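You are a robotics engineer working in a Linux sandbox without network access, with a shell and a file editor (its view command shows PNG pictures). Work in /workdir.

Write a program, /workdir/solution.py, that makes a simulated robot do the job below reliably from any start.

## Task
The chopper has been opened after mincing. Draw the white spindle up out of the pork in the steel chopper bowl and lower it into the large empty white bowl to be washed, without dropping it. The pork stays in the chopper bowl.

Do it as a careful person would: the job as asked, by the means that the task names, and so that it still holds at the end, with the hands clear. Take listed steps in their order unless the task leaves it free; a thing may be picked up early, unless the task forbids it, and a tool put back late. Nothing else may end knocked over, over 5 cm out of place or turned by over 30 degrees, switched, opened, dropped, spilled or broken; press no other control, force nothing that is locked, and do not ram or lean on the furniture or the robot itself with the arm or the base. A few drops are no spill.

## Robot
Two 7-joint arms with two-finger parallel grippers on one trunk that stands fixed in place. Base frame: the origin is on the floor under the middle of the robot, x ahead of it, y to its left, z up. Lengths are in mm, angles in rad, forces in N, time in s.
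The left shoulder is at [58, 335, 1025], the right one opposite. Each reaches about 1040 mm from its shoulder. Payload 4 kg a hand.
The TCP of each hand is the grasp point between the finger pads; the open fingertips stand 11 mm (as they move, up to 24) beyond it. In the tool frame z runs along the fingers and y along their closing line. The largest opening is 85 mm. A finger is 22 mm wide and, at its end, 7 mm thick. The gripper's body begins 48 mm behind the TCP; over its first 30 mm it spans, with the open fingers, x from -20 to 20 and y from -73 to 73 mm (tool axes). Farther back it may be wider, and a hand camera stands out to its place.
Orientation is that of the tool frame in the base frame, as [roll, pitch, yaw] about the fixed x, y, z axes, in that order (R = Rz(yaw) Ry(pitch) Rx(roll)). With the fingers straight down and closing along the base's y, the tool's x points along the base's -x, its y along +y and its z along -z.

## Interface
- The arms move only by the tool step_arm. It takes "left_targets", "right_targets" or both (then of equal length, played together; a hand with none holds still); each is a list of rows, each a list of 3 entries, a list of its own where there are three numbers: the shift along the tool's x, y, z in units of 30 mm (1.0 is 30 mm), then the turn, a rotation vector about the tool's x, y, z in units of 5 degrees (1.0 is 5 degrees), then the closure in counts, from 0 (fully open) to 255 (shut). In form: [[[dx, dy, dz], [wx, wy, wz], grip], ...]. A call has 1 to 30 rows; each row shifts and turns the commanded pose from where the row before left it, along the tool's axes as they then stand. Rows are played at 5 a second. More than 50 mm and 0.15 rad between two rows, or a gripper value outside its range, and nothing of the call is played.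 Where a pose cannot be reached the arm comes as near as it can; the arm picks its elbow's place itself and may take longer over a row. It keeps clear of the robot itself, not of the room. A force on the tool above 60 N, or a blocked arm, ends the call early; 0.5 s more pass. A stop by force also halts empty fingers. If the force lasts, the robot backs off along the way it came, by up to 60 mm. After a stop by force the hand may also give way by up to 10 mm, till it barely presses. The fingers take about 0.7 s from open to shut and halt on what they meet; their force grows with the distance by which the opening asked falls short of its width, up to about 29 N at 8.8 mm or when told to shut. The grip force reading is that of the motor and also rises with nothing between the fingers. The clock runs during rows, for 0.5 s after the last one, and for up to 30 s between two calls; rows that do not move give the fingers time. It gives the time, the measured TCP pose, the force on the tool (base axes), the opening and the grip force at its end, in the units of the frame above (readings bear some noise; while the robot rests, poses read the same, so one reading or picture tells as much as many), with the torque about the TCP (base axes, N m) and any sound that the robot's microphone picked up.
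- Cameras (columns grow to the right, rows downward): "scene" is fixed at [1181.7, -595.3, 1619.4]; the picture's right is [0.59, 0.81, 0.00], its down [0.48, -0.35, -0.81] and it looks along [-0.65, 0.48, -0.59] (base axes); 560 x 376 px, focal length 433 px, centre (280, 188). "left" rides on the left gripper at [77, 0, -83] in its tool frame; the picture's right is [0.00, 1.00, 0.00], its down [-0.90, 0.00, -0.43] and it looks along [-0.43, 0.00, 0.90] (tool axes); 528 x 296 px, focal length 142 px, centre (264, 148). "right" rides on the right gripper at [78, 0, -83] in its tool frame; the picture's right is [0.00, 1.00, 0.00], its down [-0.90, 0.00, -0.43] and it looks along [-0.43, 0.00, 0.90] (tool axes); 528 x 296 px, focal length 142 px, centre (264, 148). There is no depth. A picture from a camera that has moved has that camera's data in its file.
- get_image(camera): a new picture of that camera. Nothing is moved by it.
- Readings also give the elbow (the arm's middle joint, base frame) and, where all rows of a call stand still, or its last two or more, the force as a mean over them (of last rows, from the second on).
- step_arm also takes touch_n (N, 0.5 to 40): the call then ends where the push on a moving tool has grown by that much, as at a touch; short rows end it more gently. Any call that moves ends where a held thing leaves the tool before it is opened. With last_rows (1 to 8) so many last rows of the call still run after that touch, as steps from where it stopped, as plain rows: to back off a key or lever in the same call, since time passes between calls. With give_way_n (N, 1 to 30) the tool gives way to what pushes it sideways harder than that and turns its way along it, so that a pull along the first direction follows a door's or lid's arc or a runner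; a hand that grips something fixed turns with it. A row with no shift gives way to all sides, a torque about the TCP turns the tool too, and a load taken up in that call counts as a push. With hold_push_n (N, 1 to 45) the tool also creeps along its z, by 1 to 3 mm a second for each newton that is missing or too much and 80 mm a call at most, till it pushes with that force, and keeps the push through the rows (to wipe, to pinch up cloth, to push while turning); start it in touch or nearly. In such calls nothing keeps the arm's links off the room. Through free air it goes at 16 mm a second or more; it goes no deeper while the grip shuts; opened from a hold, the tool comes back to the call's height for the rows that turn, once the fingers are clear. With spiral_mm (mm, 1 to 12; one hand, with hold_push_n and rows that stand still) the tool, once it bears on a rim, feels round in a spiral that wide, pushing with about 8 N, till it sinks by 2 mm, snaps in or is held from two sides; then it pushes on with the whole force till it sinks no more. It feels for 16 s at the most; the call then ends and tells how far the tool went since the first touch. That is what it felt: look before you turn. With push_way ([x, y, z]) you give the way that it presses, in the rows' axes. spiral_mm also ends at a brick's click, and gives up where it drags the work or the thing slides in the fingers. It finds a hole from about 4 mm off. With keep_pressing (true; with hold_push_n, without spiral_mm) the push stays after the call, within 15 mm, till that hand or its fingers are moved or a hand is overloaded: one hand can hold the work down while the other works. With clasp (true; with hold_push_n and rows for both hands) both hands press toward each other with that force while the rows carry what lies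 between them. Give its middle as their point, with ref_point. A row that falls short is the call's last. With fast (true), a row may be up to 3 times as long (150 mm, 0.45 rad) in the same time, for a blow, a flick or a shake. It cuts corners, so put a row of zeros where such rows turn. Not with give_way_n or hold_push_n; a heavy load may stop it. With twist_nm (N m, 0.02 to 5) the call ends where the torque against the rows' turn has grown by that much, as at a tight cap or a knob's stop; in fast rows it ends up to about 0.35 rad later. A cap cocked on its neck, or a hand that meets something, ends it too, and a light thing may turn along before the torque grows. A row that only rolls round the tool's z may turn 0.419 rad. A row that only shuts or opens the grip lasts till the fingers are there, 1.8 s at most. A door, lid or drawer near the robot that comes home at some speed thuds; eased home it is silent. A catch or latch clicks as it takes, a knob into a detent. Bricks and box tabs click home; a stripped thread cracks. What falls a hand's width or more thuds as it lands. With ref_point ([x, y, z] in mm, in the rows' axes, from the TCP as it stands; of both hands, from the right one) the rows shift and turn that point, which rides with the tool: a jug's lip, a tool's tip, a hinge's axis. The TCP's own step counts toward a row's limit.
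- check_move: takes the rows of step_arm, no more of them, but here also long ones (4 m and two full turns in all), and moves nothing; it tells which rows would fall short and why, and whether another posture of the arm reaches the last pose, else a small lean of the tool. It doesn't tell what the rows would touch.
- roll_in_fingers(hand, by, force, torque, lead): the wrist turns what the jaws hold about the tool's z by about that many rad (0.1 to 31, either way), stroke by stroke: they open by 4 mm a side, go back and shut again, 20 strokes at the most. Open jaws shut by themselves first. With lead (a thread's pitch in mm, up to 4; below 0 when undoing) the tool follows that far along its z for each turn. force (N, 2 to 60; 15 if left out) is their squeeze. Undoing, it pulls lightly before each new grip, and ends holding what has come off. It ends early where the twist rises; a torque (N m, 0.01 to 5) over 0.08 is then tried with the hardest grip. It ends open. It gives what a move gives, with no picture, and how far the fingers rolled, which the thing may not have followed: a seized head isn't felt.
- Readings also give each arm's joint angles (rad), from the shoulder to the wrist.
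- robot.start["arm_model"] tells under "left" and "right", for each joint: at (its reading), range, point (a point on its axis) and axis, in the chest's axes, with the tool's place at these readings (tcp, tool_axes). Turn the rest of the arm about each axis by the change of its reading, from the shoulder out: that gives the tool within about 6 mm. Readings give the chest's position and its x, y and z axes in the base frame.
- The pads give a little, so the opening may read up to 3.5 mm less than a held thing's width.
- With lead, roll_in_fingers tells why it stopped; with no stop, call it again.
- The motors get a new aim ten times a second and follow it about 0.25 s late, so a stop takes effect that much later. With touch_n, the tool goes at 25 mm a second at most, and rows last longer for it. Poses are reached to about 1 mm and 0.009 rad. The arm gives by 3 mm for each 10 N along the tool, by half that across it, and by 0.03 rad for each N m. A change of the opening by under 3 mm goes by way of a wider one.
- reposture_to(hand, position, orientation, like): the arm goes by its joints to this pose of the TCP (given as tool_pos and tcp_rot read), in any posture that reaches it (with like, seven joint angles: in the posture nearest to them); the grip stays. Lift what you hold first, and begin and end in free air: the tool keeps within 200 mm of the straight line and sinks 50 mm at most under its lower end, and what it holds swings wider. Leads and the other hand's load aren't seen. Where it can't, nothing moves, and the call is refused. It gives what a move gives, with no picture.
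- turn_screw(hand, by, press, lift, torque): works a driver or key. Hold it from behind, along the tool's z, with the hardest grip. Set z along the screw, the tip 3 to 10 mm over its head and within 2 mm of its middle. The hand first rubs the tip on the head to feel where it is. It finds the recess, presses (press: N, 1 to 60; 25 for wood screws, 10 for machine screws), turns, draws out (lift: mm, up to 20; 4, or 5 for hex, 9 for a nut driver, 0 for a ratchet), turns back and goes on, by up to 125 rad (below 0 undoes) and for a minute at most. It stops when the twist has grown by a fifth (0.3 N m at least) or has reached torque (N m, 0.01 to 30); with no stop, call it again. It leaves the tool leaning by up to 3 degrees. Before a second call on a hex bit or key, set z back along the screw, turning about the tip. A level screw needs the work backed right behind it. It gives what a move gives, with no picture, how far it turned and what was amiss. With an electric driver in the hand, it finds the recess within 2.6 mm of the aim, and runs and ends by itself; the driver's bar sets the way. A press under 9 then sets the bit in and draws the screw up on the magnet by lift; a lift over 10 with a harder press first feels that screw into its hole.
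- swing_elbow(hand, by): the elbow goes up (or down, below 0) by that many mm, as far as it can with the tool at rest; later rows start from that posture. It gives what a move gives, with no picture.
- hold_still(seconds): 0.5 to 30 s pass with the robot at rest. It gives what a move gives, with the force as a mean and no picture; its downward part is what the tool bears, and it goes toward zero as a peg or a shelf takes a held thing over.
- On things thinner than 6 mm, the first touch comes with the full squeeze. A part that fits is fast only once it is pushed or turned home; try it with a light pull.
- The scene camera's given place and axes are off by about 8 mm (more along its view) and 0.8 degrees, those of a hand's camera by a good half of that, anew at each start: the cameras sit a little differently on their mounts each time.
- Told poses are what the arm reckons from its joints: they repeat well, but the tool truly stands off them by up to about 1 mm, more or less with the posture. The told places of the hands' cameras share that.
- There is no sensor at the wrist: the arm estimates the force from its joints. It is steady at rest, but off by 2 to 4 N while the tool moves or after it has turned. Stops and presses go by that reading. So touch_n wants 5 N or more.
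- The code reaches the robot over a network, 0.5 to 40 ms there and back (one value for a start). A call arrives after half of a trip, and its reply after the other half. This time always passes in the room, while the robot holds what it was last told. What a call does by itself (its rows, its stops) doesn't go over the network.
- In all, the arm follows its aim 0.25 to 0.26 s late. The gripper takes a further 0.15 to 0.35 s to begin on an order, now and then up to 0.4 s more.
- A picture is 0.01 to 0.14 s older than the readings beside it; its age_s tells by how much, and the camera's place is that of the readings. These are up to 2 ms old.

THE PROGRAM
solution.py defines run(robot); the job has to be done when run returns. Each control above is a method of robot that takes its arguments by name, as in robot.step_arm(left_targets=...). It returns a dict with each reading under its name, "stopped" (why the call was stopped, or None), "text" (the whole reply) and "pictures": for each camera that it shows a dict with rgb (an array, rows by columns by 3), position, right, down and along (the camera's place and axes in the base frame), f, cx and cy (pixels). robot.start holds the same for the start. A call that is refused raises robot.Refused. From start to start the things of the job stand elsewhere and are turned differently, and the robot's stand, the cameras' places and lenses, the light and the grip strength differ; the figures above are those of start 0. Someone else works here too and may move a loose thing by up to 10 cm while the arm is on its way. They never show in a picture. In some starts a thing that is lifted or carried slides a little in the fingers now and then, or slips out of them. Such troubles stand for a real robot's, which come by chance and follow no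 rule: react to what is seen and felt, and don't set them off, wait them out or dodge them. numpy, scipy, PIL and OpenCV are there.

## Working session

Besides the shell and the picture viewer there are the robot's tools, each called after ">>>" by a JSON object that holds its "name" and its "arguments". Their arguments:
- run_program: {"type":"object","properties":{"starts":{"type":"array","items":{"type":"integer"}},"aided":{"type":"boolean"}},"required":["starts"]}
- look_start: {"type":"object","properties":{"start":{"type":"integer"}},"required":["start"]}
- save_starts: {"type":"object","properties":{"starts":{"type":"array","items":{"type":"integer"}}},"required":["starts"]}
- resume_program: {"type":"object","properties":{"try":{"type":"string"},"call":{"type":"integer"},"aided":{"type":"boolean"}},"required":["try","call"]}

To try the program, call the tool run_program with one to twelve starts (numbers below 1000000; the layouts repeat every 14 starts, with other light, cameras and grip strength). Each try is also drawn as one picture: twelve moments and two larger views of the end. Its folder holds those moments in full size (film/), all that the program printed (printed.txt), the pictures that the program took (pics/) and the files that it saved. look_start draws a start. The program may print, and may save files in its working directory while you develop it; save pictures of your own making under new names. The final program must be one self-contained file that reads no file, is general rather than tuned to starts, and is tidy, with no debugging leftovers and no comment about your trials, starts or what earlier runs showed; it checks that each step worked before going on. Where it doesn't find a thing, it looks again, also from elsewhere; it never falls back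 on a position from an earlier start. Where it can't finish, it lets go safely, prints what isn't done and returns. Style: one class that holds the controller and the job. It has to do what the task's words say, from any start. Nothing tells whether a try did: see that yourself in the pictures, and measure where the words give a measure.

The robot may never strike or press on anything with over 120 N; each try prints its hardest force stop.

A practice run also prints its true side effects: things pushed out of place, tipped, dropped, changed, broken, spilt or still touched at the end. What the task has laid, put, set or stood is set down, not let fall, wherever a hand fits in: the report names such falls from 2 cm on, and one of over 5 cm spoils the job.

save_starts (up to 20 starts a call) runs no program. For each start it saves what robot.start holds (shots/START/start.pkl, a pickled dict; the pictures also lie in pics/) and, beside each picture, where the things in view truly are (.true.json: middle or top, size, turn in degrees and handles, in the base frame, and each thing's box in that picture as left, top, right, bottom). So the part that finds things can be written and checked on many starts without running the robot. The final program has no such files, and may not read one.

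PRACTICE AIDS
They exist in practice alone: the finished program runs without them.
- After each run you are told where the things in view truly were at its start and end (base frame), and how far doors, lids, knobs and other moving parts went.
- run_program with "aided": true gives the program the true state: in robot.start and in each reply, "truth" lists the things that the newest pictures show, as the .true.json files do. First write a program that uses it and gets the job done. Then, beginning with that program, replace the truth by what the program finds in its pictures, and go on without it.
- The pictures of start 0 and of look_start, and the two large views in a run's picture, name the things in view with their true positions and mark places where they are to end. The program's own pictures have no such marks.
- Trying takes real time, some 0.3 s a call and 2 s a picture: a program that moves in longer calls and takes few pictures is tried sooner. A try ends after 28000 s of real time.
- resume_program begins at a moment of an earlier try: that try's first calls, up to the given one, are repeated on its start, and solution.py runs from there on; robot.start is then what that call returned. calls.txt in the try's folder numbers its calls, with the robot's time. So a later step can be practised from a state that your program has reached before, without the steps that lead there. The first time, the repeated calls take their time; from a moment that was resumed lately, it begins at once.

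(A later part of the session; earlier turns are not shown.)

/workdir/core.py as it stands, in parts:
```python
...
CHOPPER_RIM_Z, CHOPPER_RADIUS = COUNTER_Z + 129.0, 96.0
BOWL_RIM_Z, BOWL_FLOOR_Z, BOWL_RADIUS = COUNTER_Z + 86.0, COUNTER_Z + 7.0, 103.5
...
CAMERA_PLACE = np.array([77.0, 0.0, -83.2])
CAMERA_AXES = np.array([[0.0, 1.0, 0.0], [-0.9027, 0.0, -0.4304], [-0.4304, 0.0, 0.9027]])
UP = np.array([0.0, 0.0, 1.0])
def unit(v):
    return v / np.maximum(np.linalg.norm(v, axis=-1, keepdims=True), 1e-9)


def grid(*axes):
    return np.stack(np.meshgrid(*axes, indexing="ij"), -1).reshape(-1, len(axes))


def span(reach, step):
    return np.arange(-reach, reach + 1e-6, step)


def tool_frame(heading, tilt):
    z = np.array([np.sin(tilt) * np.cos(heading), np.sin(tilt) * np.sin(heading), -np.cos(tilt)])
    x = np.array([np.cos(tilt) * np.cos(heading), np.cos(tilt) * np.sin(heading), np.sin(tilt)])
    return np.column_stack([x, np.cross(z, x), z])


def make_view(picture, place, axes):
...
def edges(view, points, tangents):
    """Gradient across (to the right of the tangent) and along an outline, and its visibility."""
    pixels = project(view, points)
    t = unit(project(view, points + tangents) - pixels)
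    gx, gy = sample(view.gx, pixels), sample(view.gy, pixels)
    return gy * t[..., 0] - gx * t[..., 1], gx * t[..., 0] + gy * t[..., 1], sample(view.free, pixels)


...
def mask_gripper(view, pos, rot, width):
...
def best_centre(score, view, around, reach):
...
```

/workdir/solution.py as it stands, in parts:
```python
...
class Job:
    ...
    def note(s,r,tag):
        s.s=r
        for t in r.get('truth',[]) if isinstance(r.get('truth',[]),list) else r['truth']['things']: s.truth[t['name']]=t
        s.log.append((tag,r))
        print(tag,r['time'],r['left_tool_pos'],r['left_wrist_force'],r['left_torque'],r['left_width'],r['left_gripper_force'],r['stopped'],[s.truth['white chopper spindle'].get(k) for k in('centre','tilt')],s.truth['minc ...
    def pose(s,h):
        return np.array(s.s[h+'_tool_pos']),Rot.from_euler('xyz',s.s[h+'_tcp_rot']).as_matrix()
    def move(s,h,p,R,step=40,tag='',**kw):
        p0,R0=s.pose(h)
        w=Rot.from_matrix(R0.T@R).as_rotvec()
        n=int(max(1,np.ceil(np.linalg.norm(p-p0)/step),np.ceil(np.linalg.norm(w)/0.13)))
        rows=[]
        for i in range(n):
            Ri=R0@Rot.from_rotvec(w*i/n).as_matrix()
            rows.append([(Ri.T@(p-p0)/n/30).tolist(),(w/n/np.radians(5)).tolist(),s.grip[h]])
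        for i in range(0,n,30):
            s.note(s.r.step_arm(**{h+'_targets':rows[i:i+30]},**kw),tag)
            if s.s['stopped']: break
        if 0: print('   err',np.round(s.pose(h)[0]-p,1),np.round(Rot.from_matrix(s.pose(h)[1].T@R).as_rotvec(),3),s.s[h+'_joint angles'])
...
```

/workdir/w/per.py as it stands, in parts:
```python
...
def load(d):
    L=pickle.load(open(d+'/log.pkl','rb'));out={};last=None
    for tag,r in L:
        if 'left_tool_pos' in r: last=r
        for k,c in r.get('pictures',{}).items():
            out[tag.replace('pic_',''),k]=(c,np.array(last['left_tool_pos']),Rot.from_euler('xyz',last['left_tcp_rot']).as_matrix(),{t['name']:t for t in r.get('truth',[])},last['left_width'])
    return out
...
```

View /workdir/w/z.png

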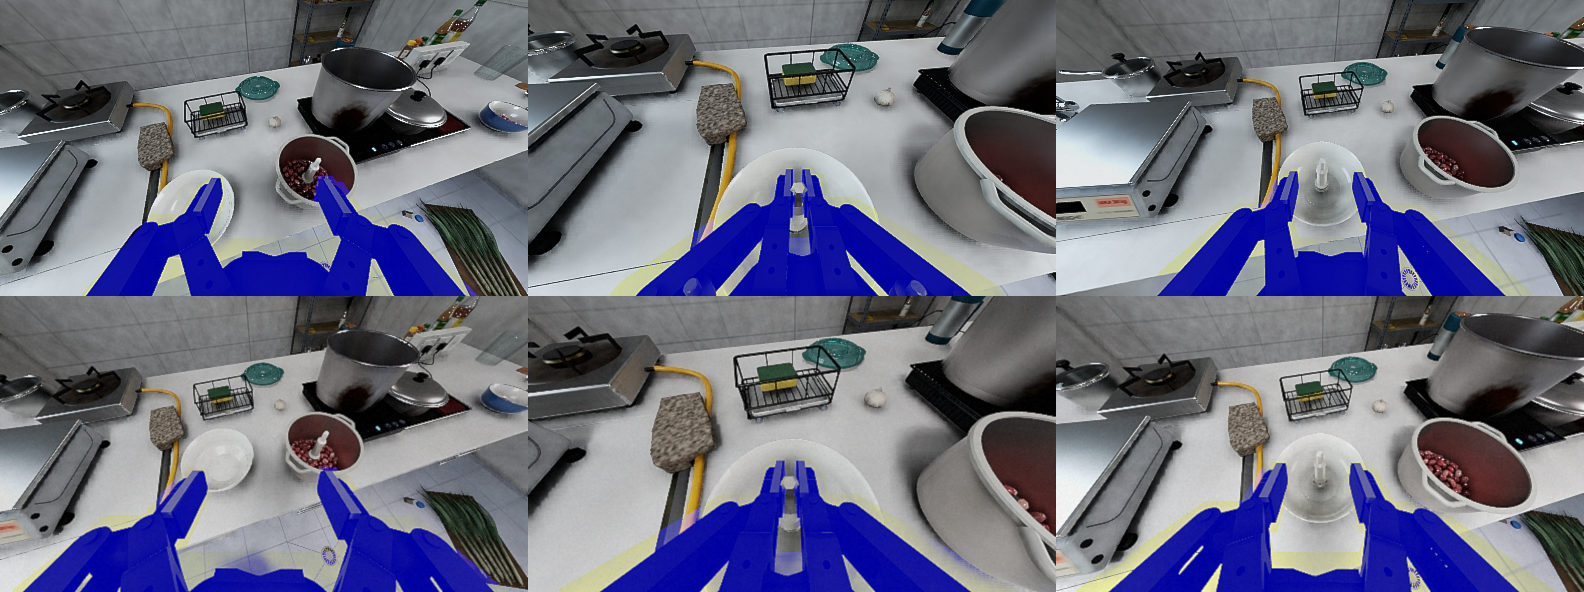

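```bash
cd /workdir; cp core.py w/vision0.py; cat >> core.py <<'E'


def pad_outline(width):
    half = width / 2
    corners = np.array([[-11, half, -15], [-11, half, 11], [11, half, 11], [11, half + 7.5, 11], [11, half + 7.5, 4]])
    points, tangents = [], []
    for side in (1, -1):
        c = corners * [1, side, 1]
        for a, b, count in zip(c[:-1], c[1:], (10, 10, 8, 4)):
            points += [a + t * (b - a) for t in np.linspace(0.15, 0.85, count)]
            tangents += [side * unit(a - b)] * count
    return np.array(points), np.array(tangents)


class Job:
    def __init__(self, robot):
        self.robot = robot
        self.state = robot.start
        self.grip = 0
        self.shift = np.zeros(3)

    def pose(self, hand="left"):
        return (np.array(self.state[hand + "_tool_pos"]),
                Rotation.from_euler("xyz", self.state[hand + "_tcp_rot"]).as_matrix())

    def move(self, pos, rot, step=35.0, hand="left", **options):
        p0, r0 = self.pose(hand)
        turn = Rotation.from_matrix(r0.T @ rot).as_rotvec()
        n = int(max(1, np.ceil(np.linalg.norm(pos - p0) / step), np.ceil(np.linalg.norm(turn) / 0.12)))
        rows = [[((r0 @ Rotation.from_rotvec(turn * i / n).as_matrix()).T @ (pos - p0) / n / 30).tolist(),
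                 (turn / n / np.radians(5)).tolist(), self.grip if hand == "left" else 0] for i in range(n)]
        for i in range(0, n, 30):
            self.state = self.robot.step_arm(**{hand + "_targets": rows[i:i + 30]}, **options)
            if self.state["stopped"]:
                if not options: raise RuntimeError(self.state["stopped"])
                return False
        if np.linalg.norm(self.pose(hand)[0] - pos) > 6: raise RuntimeError("short")
        if self.grip == 255 and self.state["left_width"] < 6: raise RuntimeError("lost")
        return True

    def set_grip(self, grip):
        self.grip = grip
        self.state = self.robot.step_arm(left_targets=[[[0, 0, 0], [0, 0, 0], grip]] * 2)

    def look(self, picture=None):
        picture = picture or self.robot.get_image(camera="left")["pictures"]["left"]
        pos, rot = self.pose()
        axes = CAMERA_AXES @ rot.T
        view = make_view(picture, pos + rot @ CAMERA_PLACE + self.shift @ axes, axes)
        mask_gripper(view, pos, rot, self.state["left_width"])
        return view

    def calibrate(self):
        view = self.look(self.robot.start["pictures"]["left"])
        pos, rot = self.pose()
        points, tangents = pad_outline(self.state["left_width"])
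        for reach, step in ((15, 1.5), (1.5, 0.25)):
            shifts = self.shift + grid(*[span(reach, step)] * 3)
            across = edges(view, points @ rot.T + pos - (shifts @ view.axes)[:, None], tangents @ rot.T)[0]
            self.shift = shifts[np.tanh(across / 60).mean(1).argmax()]

    def run(self):
        try:
            self.job()
        except RuntimeError as e:
            print("FAIL", e, self.state["left_tool_pos"], self.state["left_width"])
            self.robot.hold_still(seconds=1); self.set_grip(0)
            self.look(); self.robot.get_image(camera="scene")

    def job(self):
        self.calibrate()
        head = lambda p: np.arctan2(p[1] - 335, p[0] - 58)
        p, r = self.pose("right")
        if p[1] > -300:
            self.move(np.array([360, -330, 1200.0]), Rotation.from_euler("z", -0.5).as_matrix() @ r, hand="right")
        p = np.array([560.0, 130, 1200])
        self.state = self.robot.reposture_to(hand="left", position=p.tolist(), orientation=Rotation.from_matrix(tool_frame(head(p), np.radians(50))).as_euler("xyz").tolist(), like=[-head(p), 0.1, 0, 1.5, 0, 0.7, 0])
        v = self.look()
        c, sc = best_centre(chopper_score, v, [870, 50, CHOPPER_RIM_Z], (280, 500))
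        b, sb = best_centre(bowl_score, v, [870, 50, BOWL_RIM_Z], (280, 500))
        c0, b0 = c, b
        R = tool_frame(head(c), np.radians(60)); z = R[:, 2]
        g = np.array([c[0], c[1], 993]) - 5 * z
        self.move(g - 60 * z + 60 * UP, R)
        c, s1 = best_centre(chopper_score, self.look(), c, 130)
        g = np.array([c[0], c[1], 993]) - 5 * z
        self.move(g - 55 * z, R, 20)
        c, s2 = best_centre(chopper_score, self.look(), c, 130)
        g = np.array([c[0], c[1], 993]) - 5 * z
        self.move(g, R, 10); self.look()
        self.set_grip(255); self.look()
        self.move(g + 40 * UP, R, 6)
        self.move(g + 160 * UP, R, 15); self.look()
        R = tool_frame(head(b), np.radians(60)); z = R[:, 2]
        self.move(np.array([b[0], b[1], 1155]) - 5 * z, R, 25)
        self.move(np.array([b[0], b[1], 1100]) - 5 * z - 30 * unit(z * [1, 1, 0]), R, 25)
        b, s3 = best_centre(bowl_score, self.look(), b, 130)
        self.move(np.array([b[0], b[1], 1030]) - 5 * z, R, 15)
        b, s4 = best_centre(bowl_score, self.look(), b, 130)
        self.move(np.array([b[0], b[1], 985]) - 5 * z, R, 2, touch_n=5)
        zt = self.pose()[0][2]
        self.set_grip(100)
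        self.move(self.pose()[0] - 80 * z, R, 15); self.look()
        self.move(self.pose()[0] - 100 * z + 60 * UP, R)
        print("dC %.0f dB %.0f" % (np.linalg.norm(c - c0), np.linalg.norm(b - b0)), np.round([sc, s1, s2, sb, s3, s4], 1), "touch %.1f" % (zt - g[2]))


def run(robot):
    Job(robot).run()
E
cat > w/tail.py <<'E'


_run = run
def run(robot):
    import pickle
    log = [("start", {}, robot.start)]
    class Proxy:
        start = robot.start
        Refused = robot.Refused
        def __getattr__(self, name):
            def call(**kw):
                r = getattr(robot, name)(**kw)
                log.append((name, kw, r))
                return r
            return call
    try:
        _run(Proxy())
    finally:
        pickle.dump(log, open("log.pkl", "wb"))
E
cat core.py w/tail.py > solution.py
```

```text
(no output)
```

>>> {"name": "run_program", "arguments": {"starts": [10,16,20,21,22,23,24,25,26,27,28,29]}}

```text
start 10: the program ran to its end; ended at 38 s after 23 calls; force stops 0; side effects: none; picture: runs/004_start10/film.png
truly, at the start (base frame, mm): white chopper spindle middle [831.0, -69.0, 931.0], turned -90.0 degrees; mince bowl top [807.0, 239.0, 857.0], turned -96.0 degrees
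truly, at the end (base frame, mm): white chopper spindle middle [804.0, 239.0, 934.0], turned -68.0 degrees; mince bowl top [807.0, 239.0, 857.0], turned -96.0 degrees; large white bowl middle [807.0, 239.0, 893.0], turned -96.0 degrees; steel chopper bowl middle [831.0, -69.0, 916.0], turned -66.0 degrees
truly, parts that move: cooker less key slides from 0 (shut) to 2 (open) mm: -0 at the start, -0 to -0 on the way, -0 at the end; cooker more key slides from 0 (shut) to 2 (open) mm: -0 at the start, -0 to -0 on the way, -0 at the end; top left drawer unit drawer slides from 0 (shut) to 495 (open) mm: 0 at the start, 0 to 0 on the way, 0 at the end; cooker power key slides from 0 (shut) to 2 (open) mm: -0 at the start, -0 to -0 on the way, -0 at the end
dC 5 dB 4 [0.9 0.9 0.7 0.8 0.5 0.6] touch 1.1

start 16: the program ran to its end; ended at 40 s after 24 calls; force stops 0; side effects: none; picture: runs/004_start16/film.png
truly, at the start (base frame, mm): white chopper spindle middle [781.0, -119.0, 931.0], turned -90.0 degrees; mince bowl top [763.0, 214.0, 857.0], turned 91.0 degrees
truly, at the end (base frame, mm): white chopper spindle middle [764.0, 212.0, 934.0], turned -68.0 degrees; mince bowl top [763.0, 214.0, 857.0], turned 91.0 degrees; large white bowl middle [763.0, 214.0, 893.0], turned 91.0 degrees
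truly, parts that move: cooker less key slides from 0 (shut) to 2 (open) mm: -0 at the start, -0 to -0 on the way, -0 at the end; top left drawer unit drawer slides from 0 (shut) to 495 (open) mm: 0 at the start, 0 to 0 on the way, 0 at the end; cooker more key slides from 0 (shut) to 2 (open) mm: -0 at the start, -0 to -0 on the way, -0 at the end; cooker power key slides from 0 (shut) to 2 (open) mm: -0 at the start, -0 to -0 on the way, -0 at the end
dC 1 dB 4 [1.  1.  0.9 0.9 1.  1. ] touch 3.4

start 20: the program ran to its end; ended at 39 s after 24 calls; force stops 0; side effects: none; picture: runs/004_start20/film.png
truly, at the start (base frame, mm): white chopper spindle middle [781.0, -119.0, 931.0], turned -90.0 degrees; mince bowl top [758.0, 188.0, 857.0], turned -81.0 degrees; steel chopper bowl middle [781.0, -119.0, 916.0], turned -66.0 degrees
truly, at the end (base frame, mm): white chopper spindle middle [757.0, 187.0, 934.0], turned -71.0 degrees; mince bowl top [758.0, 188.0, 857.0], turned -81.0 degrees; large white bowl middle [758.0, 188.0, 893.0], turned -81.0 degrees; steel chopper bowl middle [781.0, -119.0, 916.0], turned -66.0 degrees
truly, parts that move: cooker less key slides from 0 (shut) to 2 (open) mm: -0 at the start, -0 to -0 on the way, -0 at the end; cooker more key slides from 0 (shut) to 2 (open) mm: -0 at the start, -0 to -0 on the way, -0 at the end; top left drawer unit drawer slides from 0 (shut) to 495 (open) mm: 0 at the start, 0 to 0 on the way, 0 at the end; cooker power key slides from 0 (shut) to 2 (open) mm: -0 at the start, -0 to -0 on the way, -0 at the end
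dC 3 dB 1 [1.  0.9 0.8 0.7 0.5 0.7] touch 2.3

start 21: the program ran to its end; ended at 39 s after 24 calls; force stops 0; side effects: none; picture: runs/004_start21/film.png
truly, at the start (base frame, mm): white chopper spindle middle [781.0, -119.0, 931.0], turned -90.0 degrees; mince bowl top [765.0, 165.0, 857.0], turned 89.0 degrees; steel chopper bowl middle [781.0, -119.0, 916.0], turned -66.0 degrees
truly, at the end (base frame, mm): white chopper spindle middle [768.0, 165.0, 934.0], turned -72.0 degrees; mince bowl top [765.0, 165.0, 857.0], turned 89.0 degrees; large white bowl middle [765.0, 165.0, 893.0], turned 89.0 degrees; steel chopper bowl middle [781.0, -119.0, 916.0], turned -66.0 degrees
truly, parts that move: cooker less key slides from 0 (shut) to 2 (open) mm: -0 at the start, -0 to -0 on the way, -0 at the end; cooker more key slides from 0 (shut) to 2 (open) mm: -0 at the start, -0 to -0 on the way, -0 at the end; top left drawer unit drawer slides from 0 (shut) to 495 (open) mm: 0 at the start, 0 to 0 on the way, 0 at the end; cooker power key slides from 0 (shut) to 2 (open) mm: -0 at the start, -0 to -0 on the way, -0 at the end
dC 3 dB 5 [1.  0.9 0.9 0.9 1.  1. ] touch 3.4

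start 22: the program ran to its end; ended at 40 s after 24 calls; force stops 0; side effects: none; picture: runs/004_start22/film.png
truly, at the start (base frame, mm): white chopper spindle middle [831.0, -169.0, 931.0], turned -90.0 degrees; mince bowl top [892.0, 128.0, 857.0], turned 178.0 degrees
truly, at the end (base frame, mm): white chopper spindle middle [891.0, 128.0, 934.0], turned -72.0 degrees; mince bowl top [892.0, 128.0, 857.0], turned 178.0 degrees; large white bowl middle [892.0, 128.0, 893.0], turned 178.0 degrees; steel chopper bowl middle [831.0, -169.0, 916.0], turned -66.0 degrees; yellow gas hose middle [940.0, 353.0, 827.0]
truly, parts that move: cooker less key slides from 0 (shut) to 2 (open) mm: -0 at the start, -0 to -0 on the way, -0 at the end; cooker more key slides from 0 (shut) to 2 (open) mm: -0 at the start, -0 to -0 on the way, -0 at the end; top left drawer unit drawer slides from 0 (shut) to 495 (open) mm: 0 at the start, 0 to 0 on the way, 0 at the end; cooker power key slides from 0 (shut) to 2 (open) mm: -0 at the start, -0 to -0 on the way, -0 at the end
dC 3 dB 6 [0.9 0.8 0.9 0.9 0.9 0.9] touch 3.5

start 23: the program ran to its end; ended at 40 s after 24 calls; force stops 0; side effects: none; picture: runs/004_start23/film.png
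truly, at the start (base frame, mm): white chopper spindle middle [781.0, -119.0, 931.0], turned -90.0 degrees; mince bowl top [849.0, 202.0, 857.0], turned 179.0 degrees
truly, at the end (base frame, mm): white chopper spindle middle [851.0, 202.0, 934.0], turned -68.0 degrees; mince bowl top [849.0, 202.0, 857.0], turned 179.0 degrees; large white bowl middle [849.0, 202.0, 893.0], turned 179.0 degrees; yellow gas hose middle [890.0, 403.0, 827.0]; steel chopper bowl middle [781.0, -119.0, 916.0], turned -66.0 degrees
truly, parts that move: top left drawer unit drawer slides from 0 (shut) to 495 (open) mm: 0 at the start, 0 to 0 on the way, 0 at the end; cooker less key slides from 0 (shut) to 2 (open) mm: -0 at the start, -0 to -0 on the way, -0 at the end; cooker more key slides from 0 (shut) to 2 (open) mm: -0 at the start, -0 to -0 on the way, -0 at the end; cooker power key slides from 0 (shut) to 2 (open) mm: -0 at the start, -0 to -0 on the way, -0 at the end
dC 3 dB 3 [1.  1.  0.9 0.8 0.6 0.8] touch 3.8

start 24: the program ran to its end; ended at 39 s after 24 calls; force stops 0; side effects: none; picture: runs/004_start24/film.png
truly, at the start (base frame, mm): white chopper spindle middle [831.0, -69.0, 931.0], turned -90.0 degrees; mince bowl top [807.0, 239.0, 857.0], turned -96.0 degrees
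truly, at the end (base frame, mm): white chopper spindle middle [810.0, 240.0, 934.0], turned -68.0 degrees; mince bowl top [807.0, 239.0, 857.0], turned -96.0 degrees; large white bowl middle [807.0, 239.0, 893.0], turned -96.0 degrees; steel chopper bowl middle [831.0, -69.0, 916.0], turned -66.0 degrees
truly, parts that move: cooker less key slides from 0 (shut) to 2 (open) mm: -0 at the start, -0 to -0 on the way, -0 at the end; cooker more key slides from 0 (shut) to 2 (open) mm: -0 at the start, -0 to -0 on the way, -0 at the end; cooker power key slides from 0 (shut) to 2 (open) mm: -0 at the start, -0 to -0 on the way, -0 at the end; top left drawer unit drawer slides from 0 (shut) to 495 (open) mm: 0 at the start, 0 to 0 on the way, 0 at the end
dC 1 dB 5 [0.9 0.9 0.9 0.7 0.7 0.6] touch 3.1

start 25: the program ran to its end; ended at 39 s after 24 calls; force stops 0; side effects: none; picture: runs/004_start25/film.png
truly, at the start (base frame, mm): white chopper spindle middle [781.0, -119.0, 931.0], turned -90.0 degrees; mince bowl top [786.0, 197.0, 857.0], turned -78.0 degrees
truly, at the end (base frame, mm): white chopper spindle middle [789.0, 198.0, 934.0], turned -69.0 degrees; mince bowl top [786.0, 197.0, 857.0], turned -78.0 degrees; large white bowl middle [786.0, 197.0, 893.0], turned -78.0 degrees; steel chopper bowl middle [781.0, -119.0, 916.0], turned -66.0 degrees; yellow gas hose middle [890.0, 404.0, 827.0]
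truly, parts that move: cooker less key slides from 0 (shut) to 2 (open) mm: -0 at the start, -0 to -0 on the way, -0 at the end; cooker more key slides from 0 (shut) to 2 (open) mm: -0 at the start, -0 to -0 on the way, -0 at the end; top left drawer unit drawer slides from 0 (shut) to 495 (open) mm: 0 at the start, 0 to 0 on the way, 0 at the end; cooker power key slides from 0 (shut) to 2 (open) mm: -0 at the start, -0 to -0 on the way, -0 at the end
dC 4 dB 4 [1.  0.9 0.9 0.9 0.8 0.8] touch 2.9

start 26: the program ran to its end; ended at 39 s after 24 calls; force stops 0; side effects: none; picture: runs/004_start26/film.png
truly, at the start (base frame, mm): white chopper spindle middle [831.0, -69.0, 931.0], turned -90.0 degrees; mince bowl top [991.0, 232.0, 857.0], turned 179.0 degrees; steel chopper bowl middle [831.0, -69.0, 916.0], turned -66.0 degrees
truly, at the end (base frame, mm): white chopper spindle middle [990.0, 235.0, 934.0], turned -68.0 degrees; mince bowl top [991.0, 232.0, 857.0], turned 179.0 degrees; large white bowl middle [991.0, 232.0, 893.0], turned 179.0 degrees; yellow gas hose middle [940.0, 453.0, 827.0]; steel chopper bowl middle [831.0, -69.0, 916.0], turned -66.0 degrees; granite stone middle [1129.0, 416.0, 870.0], turned -90.0 degrees
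truly, parts that move: top left drawer unit drawer slides from 0 (shut) to 495 (open) mm: 0 at the start, 0 to 0 on the way, 0 at the end; cooker less key slides from 0 (shut) to 2 (open) mm: -0 at the start, -0 to -0 on the way, -0 at the end; cooker more key slides from 0 (shut) to 2 (open) mm: -0 at the start, -0 to -0 on the way, -0 at the end; cooker power key slides from 0 (shut) to 2 (open) mm: -0 at the start, -0 to -0 on the way, -0 at the end
dC 2 dB 6 [0.9 0.9 0.8 0.8 0.9 0.7] touch 2.9

start 27: the program ran to its end; ended at 41 s after 23 calls; force stops 0; side effects: none; picture: runs/004_start27/film.png
truly, at the start (base frame, mm): white chopper spindle middle [781.0, -119.0, 931.0], turned -90.0 degrees; mince bowl top [835.0, 198.0, 857.0], turned 171.0 degrees
truly, at the end (base frame, mm): white chopper spindle middle [836.0, 196.0, 934.0], turned -69.0 degrees; mince bowl top [835.0, 198.0, 857.0], turned 171.0 degrees; large white bowl middle [835.0, 198.0, 893.0], turned 171.0 degrees; yellow gas hose middle [890.0, 403.0, 827.0]; steel chopper bowl middle [781.0, -119.0, 916.0], turned -66.0 degrees
truly, parts that move: top left drawer unit drawer slides from 0 (shut) to 495 (open) mm: 0 at the start, 0 to 0 on the way, 0 at the end; cooker less key slides from 0 (shut) to 2 (open) mm: -0 at the start, -0 to -0 on the way, -0 at the end; cooker more key slides from 0 (shut) to 2 (open) mm: -0 at the start, -0 to -0 on the way, -0 at the end; cooker power key slides from 0 (shut) to 2 (open) mm: -0 at the start, -0 to -0 on the way, -0 at the end
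dC 1 dB 6 [0.9 0.9 0.9 0.8 0.9 1. ] touch 3.0

start 28: the program ran to its end; ended at 37 s after 23 calls; force stops 0; side effects: none; picture: runs/004_start28/film.png
truly, at the start (base frame, mm): white chopper spindle middle [781.0, -119.0, 931.0], turned -90.0 degrees; mince bowl top [822.0, 200.0, 857.0], turned 171.0 degrees
truly, at the end (base frame, mm): white chopper spindle middle [824.0, 202.0, 934.0], turned -68.0 degrees; mince bowl top [822.0, 200.0, 857.0], turned 171.0 degrees; large white bowl middle [822.0, 200.0, 893.0], turned 171.0 degrees; yellow gas hose middle [890.0, 404.0, 827.0]; steel chopper bowl middle [781.0, -119.0, 916.0], turned -66.0 degrees
truly, parts that move: top left drawer unit drawer slides from 0 (shut) to 495 (open) mm: 0 at the start, 0 to 0 on the way, 0 at the end; cooker less key slides from 0 (shut) to 2 (open) mm: -0 at the start, -0 to -0 on the way, -0 at the end; cooker more key slides from 0 (shut) to 2 (open) mm: -0 at the start, -0 to -0 on the way, -0 at the end; cooker power key slides from 0 (shut) to 2 (open) mm: -0 at the start, -0 to -0 on the way, -0 at the end
dC 3 dB 2 [0.9 0.9 0.9 0.8 0.6 0.7] touch 3.8

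start 29: the program ran to its end; ended at 38 s after 23 calls; force stops 0; side effects: none; picture: runs/004_start29/film.png
truly, at the start (base frame, mm): white chopper spindle middle [781.0, -69.0, 931.0], turned -90.0 degrees; mince bowl top [793.0, 261.0, 857.0], turned -176.0 degrees
truly, at the end (base frame, mm): white chopper spindle middle [794.0, 262.0, 934.0], turned -66.0 degrees; mince bowl top [793.0, 261.0, 857.0], turned -176.0 degrees; large white bowl middle [793.0, 261.0, 893.0], turned -176.0 degrees; steel chopper bowl middle [781.0, -69.0, 916.0], turned -66.0 degrees; yellow gas hose middle [890.0, 453.0, 827.0]
truly, parts that move: top left drawer unit drawer slides from 0 (shut) to 495 (open) mm: 0 at the start, 0 to 0 on the way, 0 at the end; cooker less key slides from 0 (shut) to 2 (open) mm: -0 at the start, -0 to -0 on the way, -0 at the end; cooker power key slides from 0 (shut) to 2 (open) mm: -0 at the start, -0 to -0 on the way, -0 at the end; cooker more key slides from 0 (shut) to 2 (open) mm: -0 at the start, -0 to -0 on the way, -0 at the end
dC 2 dB 4 [0.9 0.9 0.8 0.9 0.9 1. ] touch 2.4
```

>>> {"name": "run_program", "arguments": {"starts": [1001,2002,3017,40404,51235,66670,123457,234568,345679,456790,567901,789013]}}

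```text
start 1001: the program ran to its end; ended at 38 s after 24 calls; force stops 0; side effects: none; picture: runs/005_start1001/film.png
truly, at the start (base frame, mm): white chopper spindle middle [781.0, -119.0, 931.0], turned -90.0 degrees; mince bowl top [765.0, 165.0, 857.0], turned 89.0 degrees
truly, at the end (base frame, mm): white chopper spindle middle [765.0, 167.0, 934.0], turned -72.0 degrees; mince bowl top [765.0, 165.0, 857.0], turned 89.0 degrees; large white bowl middle [765.0, 165.0, 893.0], turned 89.0 degrees; steel chopper bowl middle [781.0, -119.0, 916.0], turned -66.0 degrees
truly, parts that move: cooker less key slides from 0 (shut) to 2 (open) mm: -0 at the start, -0 to -0 on the way, -0 at the end; cooker more key slides from 0 (shut) to 2 (open) mm: -0 at the start, -0 to -0 on the way, -0 at the end; top left drawer unit drawer slides from 0 (shut) to 495 (open) mm: 0 at the start, 0 to 0 on the way, 0 at the end; cooker power key slides from 0 (shut) to 2 (open) mm: -0 at the start, -0 to -0 on the way, -0 at the end
dC 1 dB 1 [1.  0.9 0.9 0.8 0.5 0.6] touch 3.8

start 2002: the program ran to its end; ended at 39 s after 23 calls; force stops 0; side effects: none; picture: runs/005_start2002/film.png
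truly, at the start (base frame, mm): white chopper spindle middle [781.0, -119.0, 931.0], turned -90.0 degrees; mince bowl top [822.0, 200.0, 857.0], turned 171.0 degrees
truly, at the end (base frame, mm): white chopper spindle middle [824.0, 203.0, 934.0], turned -68.0 degrees; mince bowl top [822.0, 200.0, 857.0], turned 171.0 degrees; large white bowl middle [822.0, 200.0, 893.0], turned 171.0 degrees; yellow gas hose middle [890.0, 404.0, 827.0]; steel chopper bowl middle [781.0, -119.0, 916.0], turned -66.0 degrees
truly, parts that move: top left drawer unit drawer slides from 0 (shut) to 495 (open) mm: 0 at the start, 0 to 0 on the way, 0 at the end; cooker less key slides from 0 (shut) to 2 (open) mm: -0 at the start, -0 to -0 on the way, -0 at the end; cooker more key slides from 0 (shut) to 2 (open) mm: -0 at the start, -0 to -0 on the way, -0 at the end; cooker power key slides from 0 (shut) to 2 (open) mm: -0 at the start, -0 to -0 on the way, -0 at the end
dC 3 dB 1 [1.  0.9 0.9 0.8 0.7 0.7] touch 3.1

start 3017: the program ran to its end; ended at 38 s after 23 calls; force stops 0; side effects: none; picture: runs/005_start3017/film.png
truly, at the start (base frame, mm): white chopper spindle middle [781.0, -119.0, 931.0], turned -90.0 degrees; mince bowl top [765.0, 165.0, 857.0], turned 89.0 degrees
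truly, at the end (base frame, mm): white chopper spindle middle [769.0, 165.0, 934.0], turned -72.0 degrees; mince bowl top [765.0, 165.0, 857.0], turned 89.0 degrees; large white bowl middle [765.0, 165.0, 893.0], turned 89.0 degrees; steel chopper bowl middle [781.0, -119.0, 916.0], turned -66.0 degrees
truly, parts that move: top left drawer unit drawer slides from 0 (shut) to 495 (open) mm: 0 at the start, 0 to 0 on the way, 0 at the end; cooker less key slides from 0 (shut) to 2 (open) mm: -0 at the start, -0 to -0 on the way, -0 at the end; cooker more key slides from 0 (shut) to 2 (open) mm: -0 at the start, -0 to -0 on the way, -0 at the end; cooker power key slides from 0 (shut) to 2 (open) mm: -0 at the start, -0 to -0 on the way, -0 at the end
dC 1 dB 1 [1.  0.9 0.9 0.9 1.  1. ] touch 2.7

start 40404: the program ran to its end; ended at 40 s after 23 calls; force stops 0; side effects: none; picture: runs/005_start40404/film.png
truly, at the start (base frame, mm): white chopper spindle middle [781.0, -119.0, 931.0], turned -90.0 degrees; mince bowl top [822.0, 200.0, 857.0], turned 171.0 degrees
truly, at the end (base frame, mm): white chopper spindle middle [823.0, 199.0, 934.0], turned -68.0 degrees; mince bowl top [822.0, 200.0, 857.0], turned 171.0 degrees; large white bowl middle [822.0, 200.0, 893.0], turned 171.0 degrees; yellow gas hose middle [890.0, 403.0, 827.0]; steel chopper bowl middle [781.0, -119.0, 916.0], turned -66.0 degrees
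truly, parts that move: top left drawer unit drawer slides from 0 (shut) to 495 (open) mm: 0 at the start, 0 to 0 on the way, 0 at the end; cooker less key slides from 0 (shut) to 2 (open) mm: -0 at the start, -0 to -0 on the way, -0 at the end; cooker more key slides from 0 (shut) to 2 (open) mm: -0 at the start, -0 to -0 on the way, -0 at the end; cooker power key slides from 0 (shut) to 2 (open) mm: -0 at the start, -0 to -0 on the way, -0 at the end
dC 1 dB 7 [0.9 0.9 0.9 0.8 0.6 0.6] touch 2.1

start 51235: the program ran to its end; ended at 42 s after 24 calls; force stops 0; side effects: none; picture: runs/005_start51235/film.png
truly, at the start (base frame, mm): white chopper spindle middle [781.0, -119.0, 931.0], turned -90.0 degrees; mince bowl top [849.0, 202.0, 857.0], turned 179.0 degrees; steel chopper bowl middle [781.0, -119.0, 916.0], turned -66.0 degrees
truly, at the end (base frame, mm): white chopper spindle middle [851.0, 203.0, 934.0], turned -68.0 degrees; mince bowl top [849.0, 202.0, 857.0], turned 179.0 degrees; large white bowl middle [849.0, 202.0, 893.0], turned 179.0 degrees; yellow gas hose middle [890.0, 403.0, 827.0]; steel chopper bowl middle [781.0, -119.0, 916.0], turned -66.0 degrees
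truly, parts that move: cooker less key slides from 0 (shut) to 2 (open) mm: -0 at the start, -0 to -0 on the way, -0 at the end; cooker more key slides from 0 (shut) to 2 (open) mm: -0 at the start, -0 to -0 on the way, -0 at the end; top left drawer unit drawer slides from 0 (shut) to 495 (open) mm: 0 at the start, 0 to 0 on the way, 0 at the end; cooker power key slides from 0 (shut) to 2 (open) mm: -0 at the start, -0 to -0 on the way, -0 at the end
dC 3 dB 0 [0.9 0.9 0.9 0.8 0.8 0.9] touch 3.5

start 66670: the program ran to its end; ended at 40 s after 23 calls; force stops 0; side effects: none; picture: runs/005_start66670/film.png
truly, at the start (base frame, mm): white chopper spindle middle [781.0, -119.0, 931.0], turned -90.0 degrees; mince bowl top [763.0, 214.0, 857.0], turned 91.0 degrees; large white bowl middle [763.0, 214.0, 893.0], turned 91.0 degrees
truly, at the end (base frame, mm): white chopper spindle middle [765.0, 214.0, 934.0], turned -69.0 degrees; mince bowl top [763.0, 214.0, 857.0], turned 91.0 degrees; large white bowl middle [763.0, 214.0, 893.0], turned 91.0 degrees
truly, parts that move: top left drawer unit drawer slides from 0 (shut) to 495 (open) mm: 0 at the start, 0 to 0 on the way, 0 at the end; cooker less key slides from 0 (shut) to 2 (open) mm: -0 at the start, -0 to -0 on the way, -0 at the end; cooker more key slides from 0 (shut) to 2 (open) mm: -0 at the start, -0 to -0 on the way, -0 at the end; cooker power key slides from 0 (shut) to 2 (open) mm: -0 at the start, -0 to -0 on the way, -0 at the end
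dC 3 dB 2 [0.9 0.9 0.9 0.9 0.7 0.8] touch 2.6

start 123457: the program ran to its end; ended at 36 s after 23 calls; force stops 0; side effects: none; picture: runs/005_start123457/film.png
truly, at the start (base frame, mm): white chopper spindle middle [781.0, -119.0, 931.0], turned -90.0 degrees; mince bowl top [775.0, 175.0, 857.0], turned -2.0 degrees
truly, at the end (base frame, mm): white chopper spindle middle [775.0, 174.0, 934.0], turned -71.0 degrees; mince bowl top [775.0, 175.0, 857.0], turned -2.0 degrees; large white bowl middle [775.0, 175.0, 893.0], turned -2.0 degrees; steel chopper bowl middle [781.0, -119.0, 916.0], turned -66.0 degrees
truly, parts that move: top left drawer unit drawer slides from 0 (shut) to 495 (open) mm: 0 at the start, 0 to 0 on the way, 0 at the end; cooker less key slides from 0 (shut) to 2 (open) mm: -0 at the start, -0 to -0 on the way, -0 at the end; cooker more key slides from 0 (shut) to 2 (open) mm: -0 at the start, -0 to -0 on the way, -0 at the end; cooker power key slides from 0 (shut) to 2 (open) mm: -0 at the start, -0 to -0 on the way, -0 at the end
dC 4 dB 3 [0.9 0.8 0.8 0.7 0.5 0.5] touch 3.3

start 234568: the program ran to its end; ended at 44 s after 24 calls; force stops 0; side effects: none; picture: runs/005_start234568/film.png
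truly, at the start (base frame, mm): white chopper spindle middle [831.0, -69.0, 931.0], turned -90.0 degrees; mince bowl top [991.0, 232.0, 857.0], turned 179.0 degrees
truly, at the end (base frame, mm): white chopper spindle middle [987.0, 231.0, 934.0], turned -68.0 degrees; mince bowl top [991.0, 232.0, 857.0], turned 179.0 degrees; large white bowl middle [991.0, 232.0, 893.0], turned 179.0 degrees; yellow gas hose middle [940.0, 453.0, 827.0]; steel chopper bowl middle [831.0, -69.0, 916.0], turned -66.0 degrees; granite stone middle [1129.0, 416.0, 870.0], turned -90.0 degrees
truly, parts that move: top left drawer unit drawer slides from 0 (shut) to 495 (open) mm: 0 at the start, 0 to 0 on the way, 0 at the end; cooker less key slides from 0 (shut) to 2 (open) mm: -0 at the start, -0 to -0 on the way, -0 at the end; cooker more key slides from 0 (shut) to 2 (open) mm: -0 at the start, -0 to -0 on the way, -0 at the end; cooker power key slides from 0 (shut) to 2 (open) mm: -0 at the start, -0 to -0 on the way, -0 at the end
dC 4 dB 8 [0.9 0.9 0.9 0.9 1.  1. ] touch 2.9

start 345679: the program ran to its end; ended at 40 s after 23 calls; force stops 0; side effects: none; picture: runs/005_start345679/film.png
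truly, at the start (base frame, mm): white chopper spindle middle [781.0, -119.0, 931.0], turned -90.0 degrees; mince bowl top [775.0, 175.0, 857.0], turned -2.0 degrees
truly, at the end (base frame, mm): white chopper spindle middle [777.0, 176.0, 934.0], turned -70.0 degrees; mince bowl top [775.0, 175.0, 857.0], turned -2.0 degrees; large white bowl middle [775.0, 175.0, 893.0], turned -2.0 degrees; steel chopper bowl middle [781.0, -119.0, 916.0], turned -66.0 degrees
truly, parts that move: top left drawer unit drawer slides from 0 (shut) to 495 (open) mm: 0 at the start, 0 to 0 on the way, 0 at the end; cooker less key slides from 0 (shut) to 2 (open) mm: -0 at the start, -0 to -0 on the way, -0 at the end; cooker more key slides from 0 (shut) to 2 (open) mm: -0 at the start, -0 to -0 on the way, -0 at the end; cooker power key slides from 0 (shut) to 2 (open) mm: -0 at the start, -0 to -0 on the way, -0 at the end
dC 4 dB 4 [0.9 1.  0.9 0.7 0.6 0.6] touch 2.3

start 456790: the program ran to its end; ended at 40 s after 23 calls; force stops 0; side effects: none; picture: runs/005_start456790/film.png
truly, at the start (base frame, mm): white chopper spindle middle [831.0, -69.0, 931.0], turned -90.0 degrees; mince bowl top [991.0, 232.0, 857.0], turned 179.0 degrees
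truly, at the end (base frame, mm): white chopper spindle middle [989.0, 232.0, 934.0], turned -68.0 degrees; mince bowl top [991.0, 232.0, 857.0], turned 179.0 degrees; large white bowl middle [991.0, 232.0, 893.0], turned 179.0 degrees; yellow gas hose middle [940.0, 453.0, 827.0]; steel chopper bowl middle [831.0, -69.0, 916.0], turned -66.0 degrees; granite stone middle [1129.0, 416.0, 870.0], turned -90.0 degrees; black wire rack middle [1197.0, 171.0, 902.0], turned -89.0 degrees
truly, parts that move: top left drawer unit drawer slides from 0 (shut) to 495 (open) mm: 0 at the start, 0 to 0 on the way, 0 at the end; cooker less key slides from 0 (shut) to 2 (open) mm: -0 at the start, -0 to -0 on the way, -0 at the end; cooker more key slides from 0 (shut) to 2 (open) mm: -0 at the start, -0 to -0 on the way, -0 at the end; cooker power key slides from 0 (shut) to 2 (open) mm: -0 at the start, -0 to -0 on the way, -0 at the end
dC 2 dB 1 [0.9 0.8 0.8 0.8 0.9 0.9] touch 1.6

start 567901: the program ran to its end; ended at 41 s after 23 calls; force stops 0; side effects: none; picture: runs/005_start567901/film.png
truly, at the start (base frame, mm): white chopper spindle middle [781.0, -119.0, 931.0], turned -90.0 degrees; mince bowl top [775.0, 175.0, 857.0], turned -2.0 degrees; large white bowl middle [775.0, 175.0, 893.0], turned -2.0 degrees
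truly, at the end (base frame, mm): white chopper spindle middle [774.0, 173.0, 934.0], turned -71.0 degrees; mince bowl top [775.0, 175.0, 857.0], turned -2.0 degrees; large white bowl middle [775.0, 175.0, 893.0], turned -2.0 degrees; steel chopper bowl middle [781.0, -119.0, 916.0], turned -66.0 degrees
truly, parts that move: cooker more key slides from 0 (shut) to 2 (open) mm: -0 at the start, -0 to -0 on the way, -0 at the end; top left drawer unit drawer slides from 0 (shut) to 495 (open) mm: 0 at the start, 0 to 0 on the way, 0 at the end; cooker less key slides from 0 (shut) to 2 (open) mm: -0 at the start, -0 to -0 on the way, -0 at the end; cooker power key slides from 0 (shut) to 2 (open) mm: -0 at the start, -0 to -0 on the way, -0 at the end
dC 2 dB 2 [1.  1.  0.9 0.6 0.7 0.4] touch 3.1

start 789013: the program ran to its end; ended at 37 s after 23 calls; force stops 0; side effects: none; picture: runs/005_start789013/film.png
truly, at the start (base frame, mm): white chopper spindle middle [781.0, -69.0, 931.0], turned -90.0 degrees; mince bowl top [793.0, 261.0, 857.0], turned -176.0 degrees
truly, at the end (base frame, mm): white chopper spindle middle [794.0, 260.0, 934.0], turned -67.0 degrees; mince bowl top [793.0, 261.0, 857.0], turned -176.0 degrees; large white bowl middle [793.0, 261.0, 893.0], turned -176.0 degrees; yellow gas hose middle [890.0, 453.0, 827.0]; steel chopper bowl middle [781.0, -69.0, 916.0], turned -66.0 degrees
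truly, parts that move: top left drawer unit drawer slides from 0 (shut) to 495 (open) mm: 0 at the start, 0 to 0 on the way, 0 at the end; cooker less key slides from 0 (shut) to 2 (open) mm: -0 at the start, -0 to -0 on the way, -0 at the end; cooker more key slides from 0 (shut) to 2 (open) mm: -0 at the start, -0 to -0 on the way, -0 at the end; cooker power key slides from 0 (shut) to 2 (open) mm: -0 at the start, -0 to -0 on the way, -0 at the end
dC 3 dB 4 [1.  0.9 0.9 0.9 0.9 0.9] touch 2.5
```

```bash
cd /workdir; cat > w/tail_fault.py <<'E'


_run = run
def run(robot):
    import pickle
    CAMX = [1181.7, 991.4, 1017.2, 1159.8, 1105.9, 966.4, 993.4, 701.5, 972.6, 1264.5, 653.3, 823.4, 955.9, 1371.0, 1040.3, 953.6, 676.0, 1168.3, 1202.1, 1142.6]
    k = int(np.argmin(np.abs(np.array(CAMX) - robot.start["pictures"]["scene"]["position"][0])))
    DROP = dict(enumerate([15, 35, 60, 90, 125, 155, 210, 300, 330, 420, 560, 45, 75, 105, 140, 185, 260, 350, 390, 25]))[k]
    log = [("start", {}, robot.start)]
    st = dict(way=0.0, done=False)
    def raw(name, **kw):
        r = getattr(robot, name)(**kw)
        log.append((name, kw, r))
        return r
    class Proxy:
        start = robot.start
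        Refused = robot.Refused
        def __getattr__(self, name):
            def call(**kw):
                rows = kw.get("left_targets")
                if name == "step_arm" and rows and rows[0][2] == 255 and not st["done"]:
                    for i, row in enumerate(rows):
                        st["way"] += 30 * np.linalg.norm(row[0])
                        if st["way"] >= DROP:
                            st["done"] = True
                            raw(name, left_targets=rows[:i + 1])
                            raw(name, left_targets=[[[0, 0, 0], [0, 0, 0], 195]])
                            return raw(name, left_targets=[[(np.array(row[0]) / np.linalg.norm(row[0]) * 0.6).tolist(), [0, 0, 0], 195], [[0, 0, 0], [0, 0, 0], 255]])
                return raw(name, **kw)
            return call
    try:
        _run(Proxy())
    finally:
        pickle.dump(log, open("log.pkl", "wb"))
E
python3 - <<'E'
s=open('core.py').read()
s=s.replace('''            self.look(); self.robot.get_image(camera="scene")
''','''            self.look()
            p,r=self.pose(); self.move(np.array([p[0]-40,p[1]+20,1150]),r)
            c,b=self.c,self.b
            for t,dh,back,zz in((c,0,70,1110),(c,.6,130,1100),(c,-.5,110,1100),((b+c)/2,0,90,1100),(b,0,90,1080),(b,.5,130,1080)):
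                h=np.arctan2(t[1]-335,t[0]-58)+dh
                self.move(np.array([t[0]-back*np.cos(h),t[1]-back*np.sin(h),zz]),tool_frame(h-dh/2,np.radians(55))); self.look()
            self.robot.get_image(camera="scene")
''').replace("c0, b0 = c, b","c0, b0 = self.c, self.b = c, b")
open('solution.py','w').write(s+open('w/tail_fault.py').read())
E
```

```text
(no output)
```

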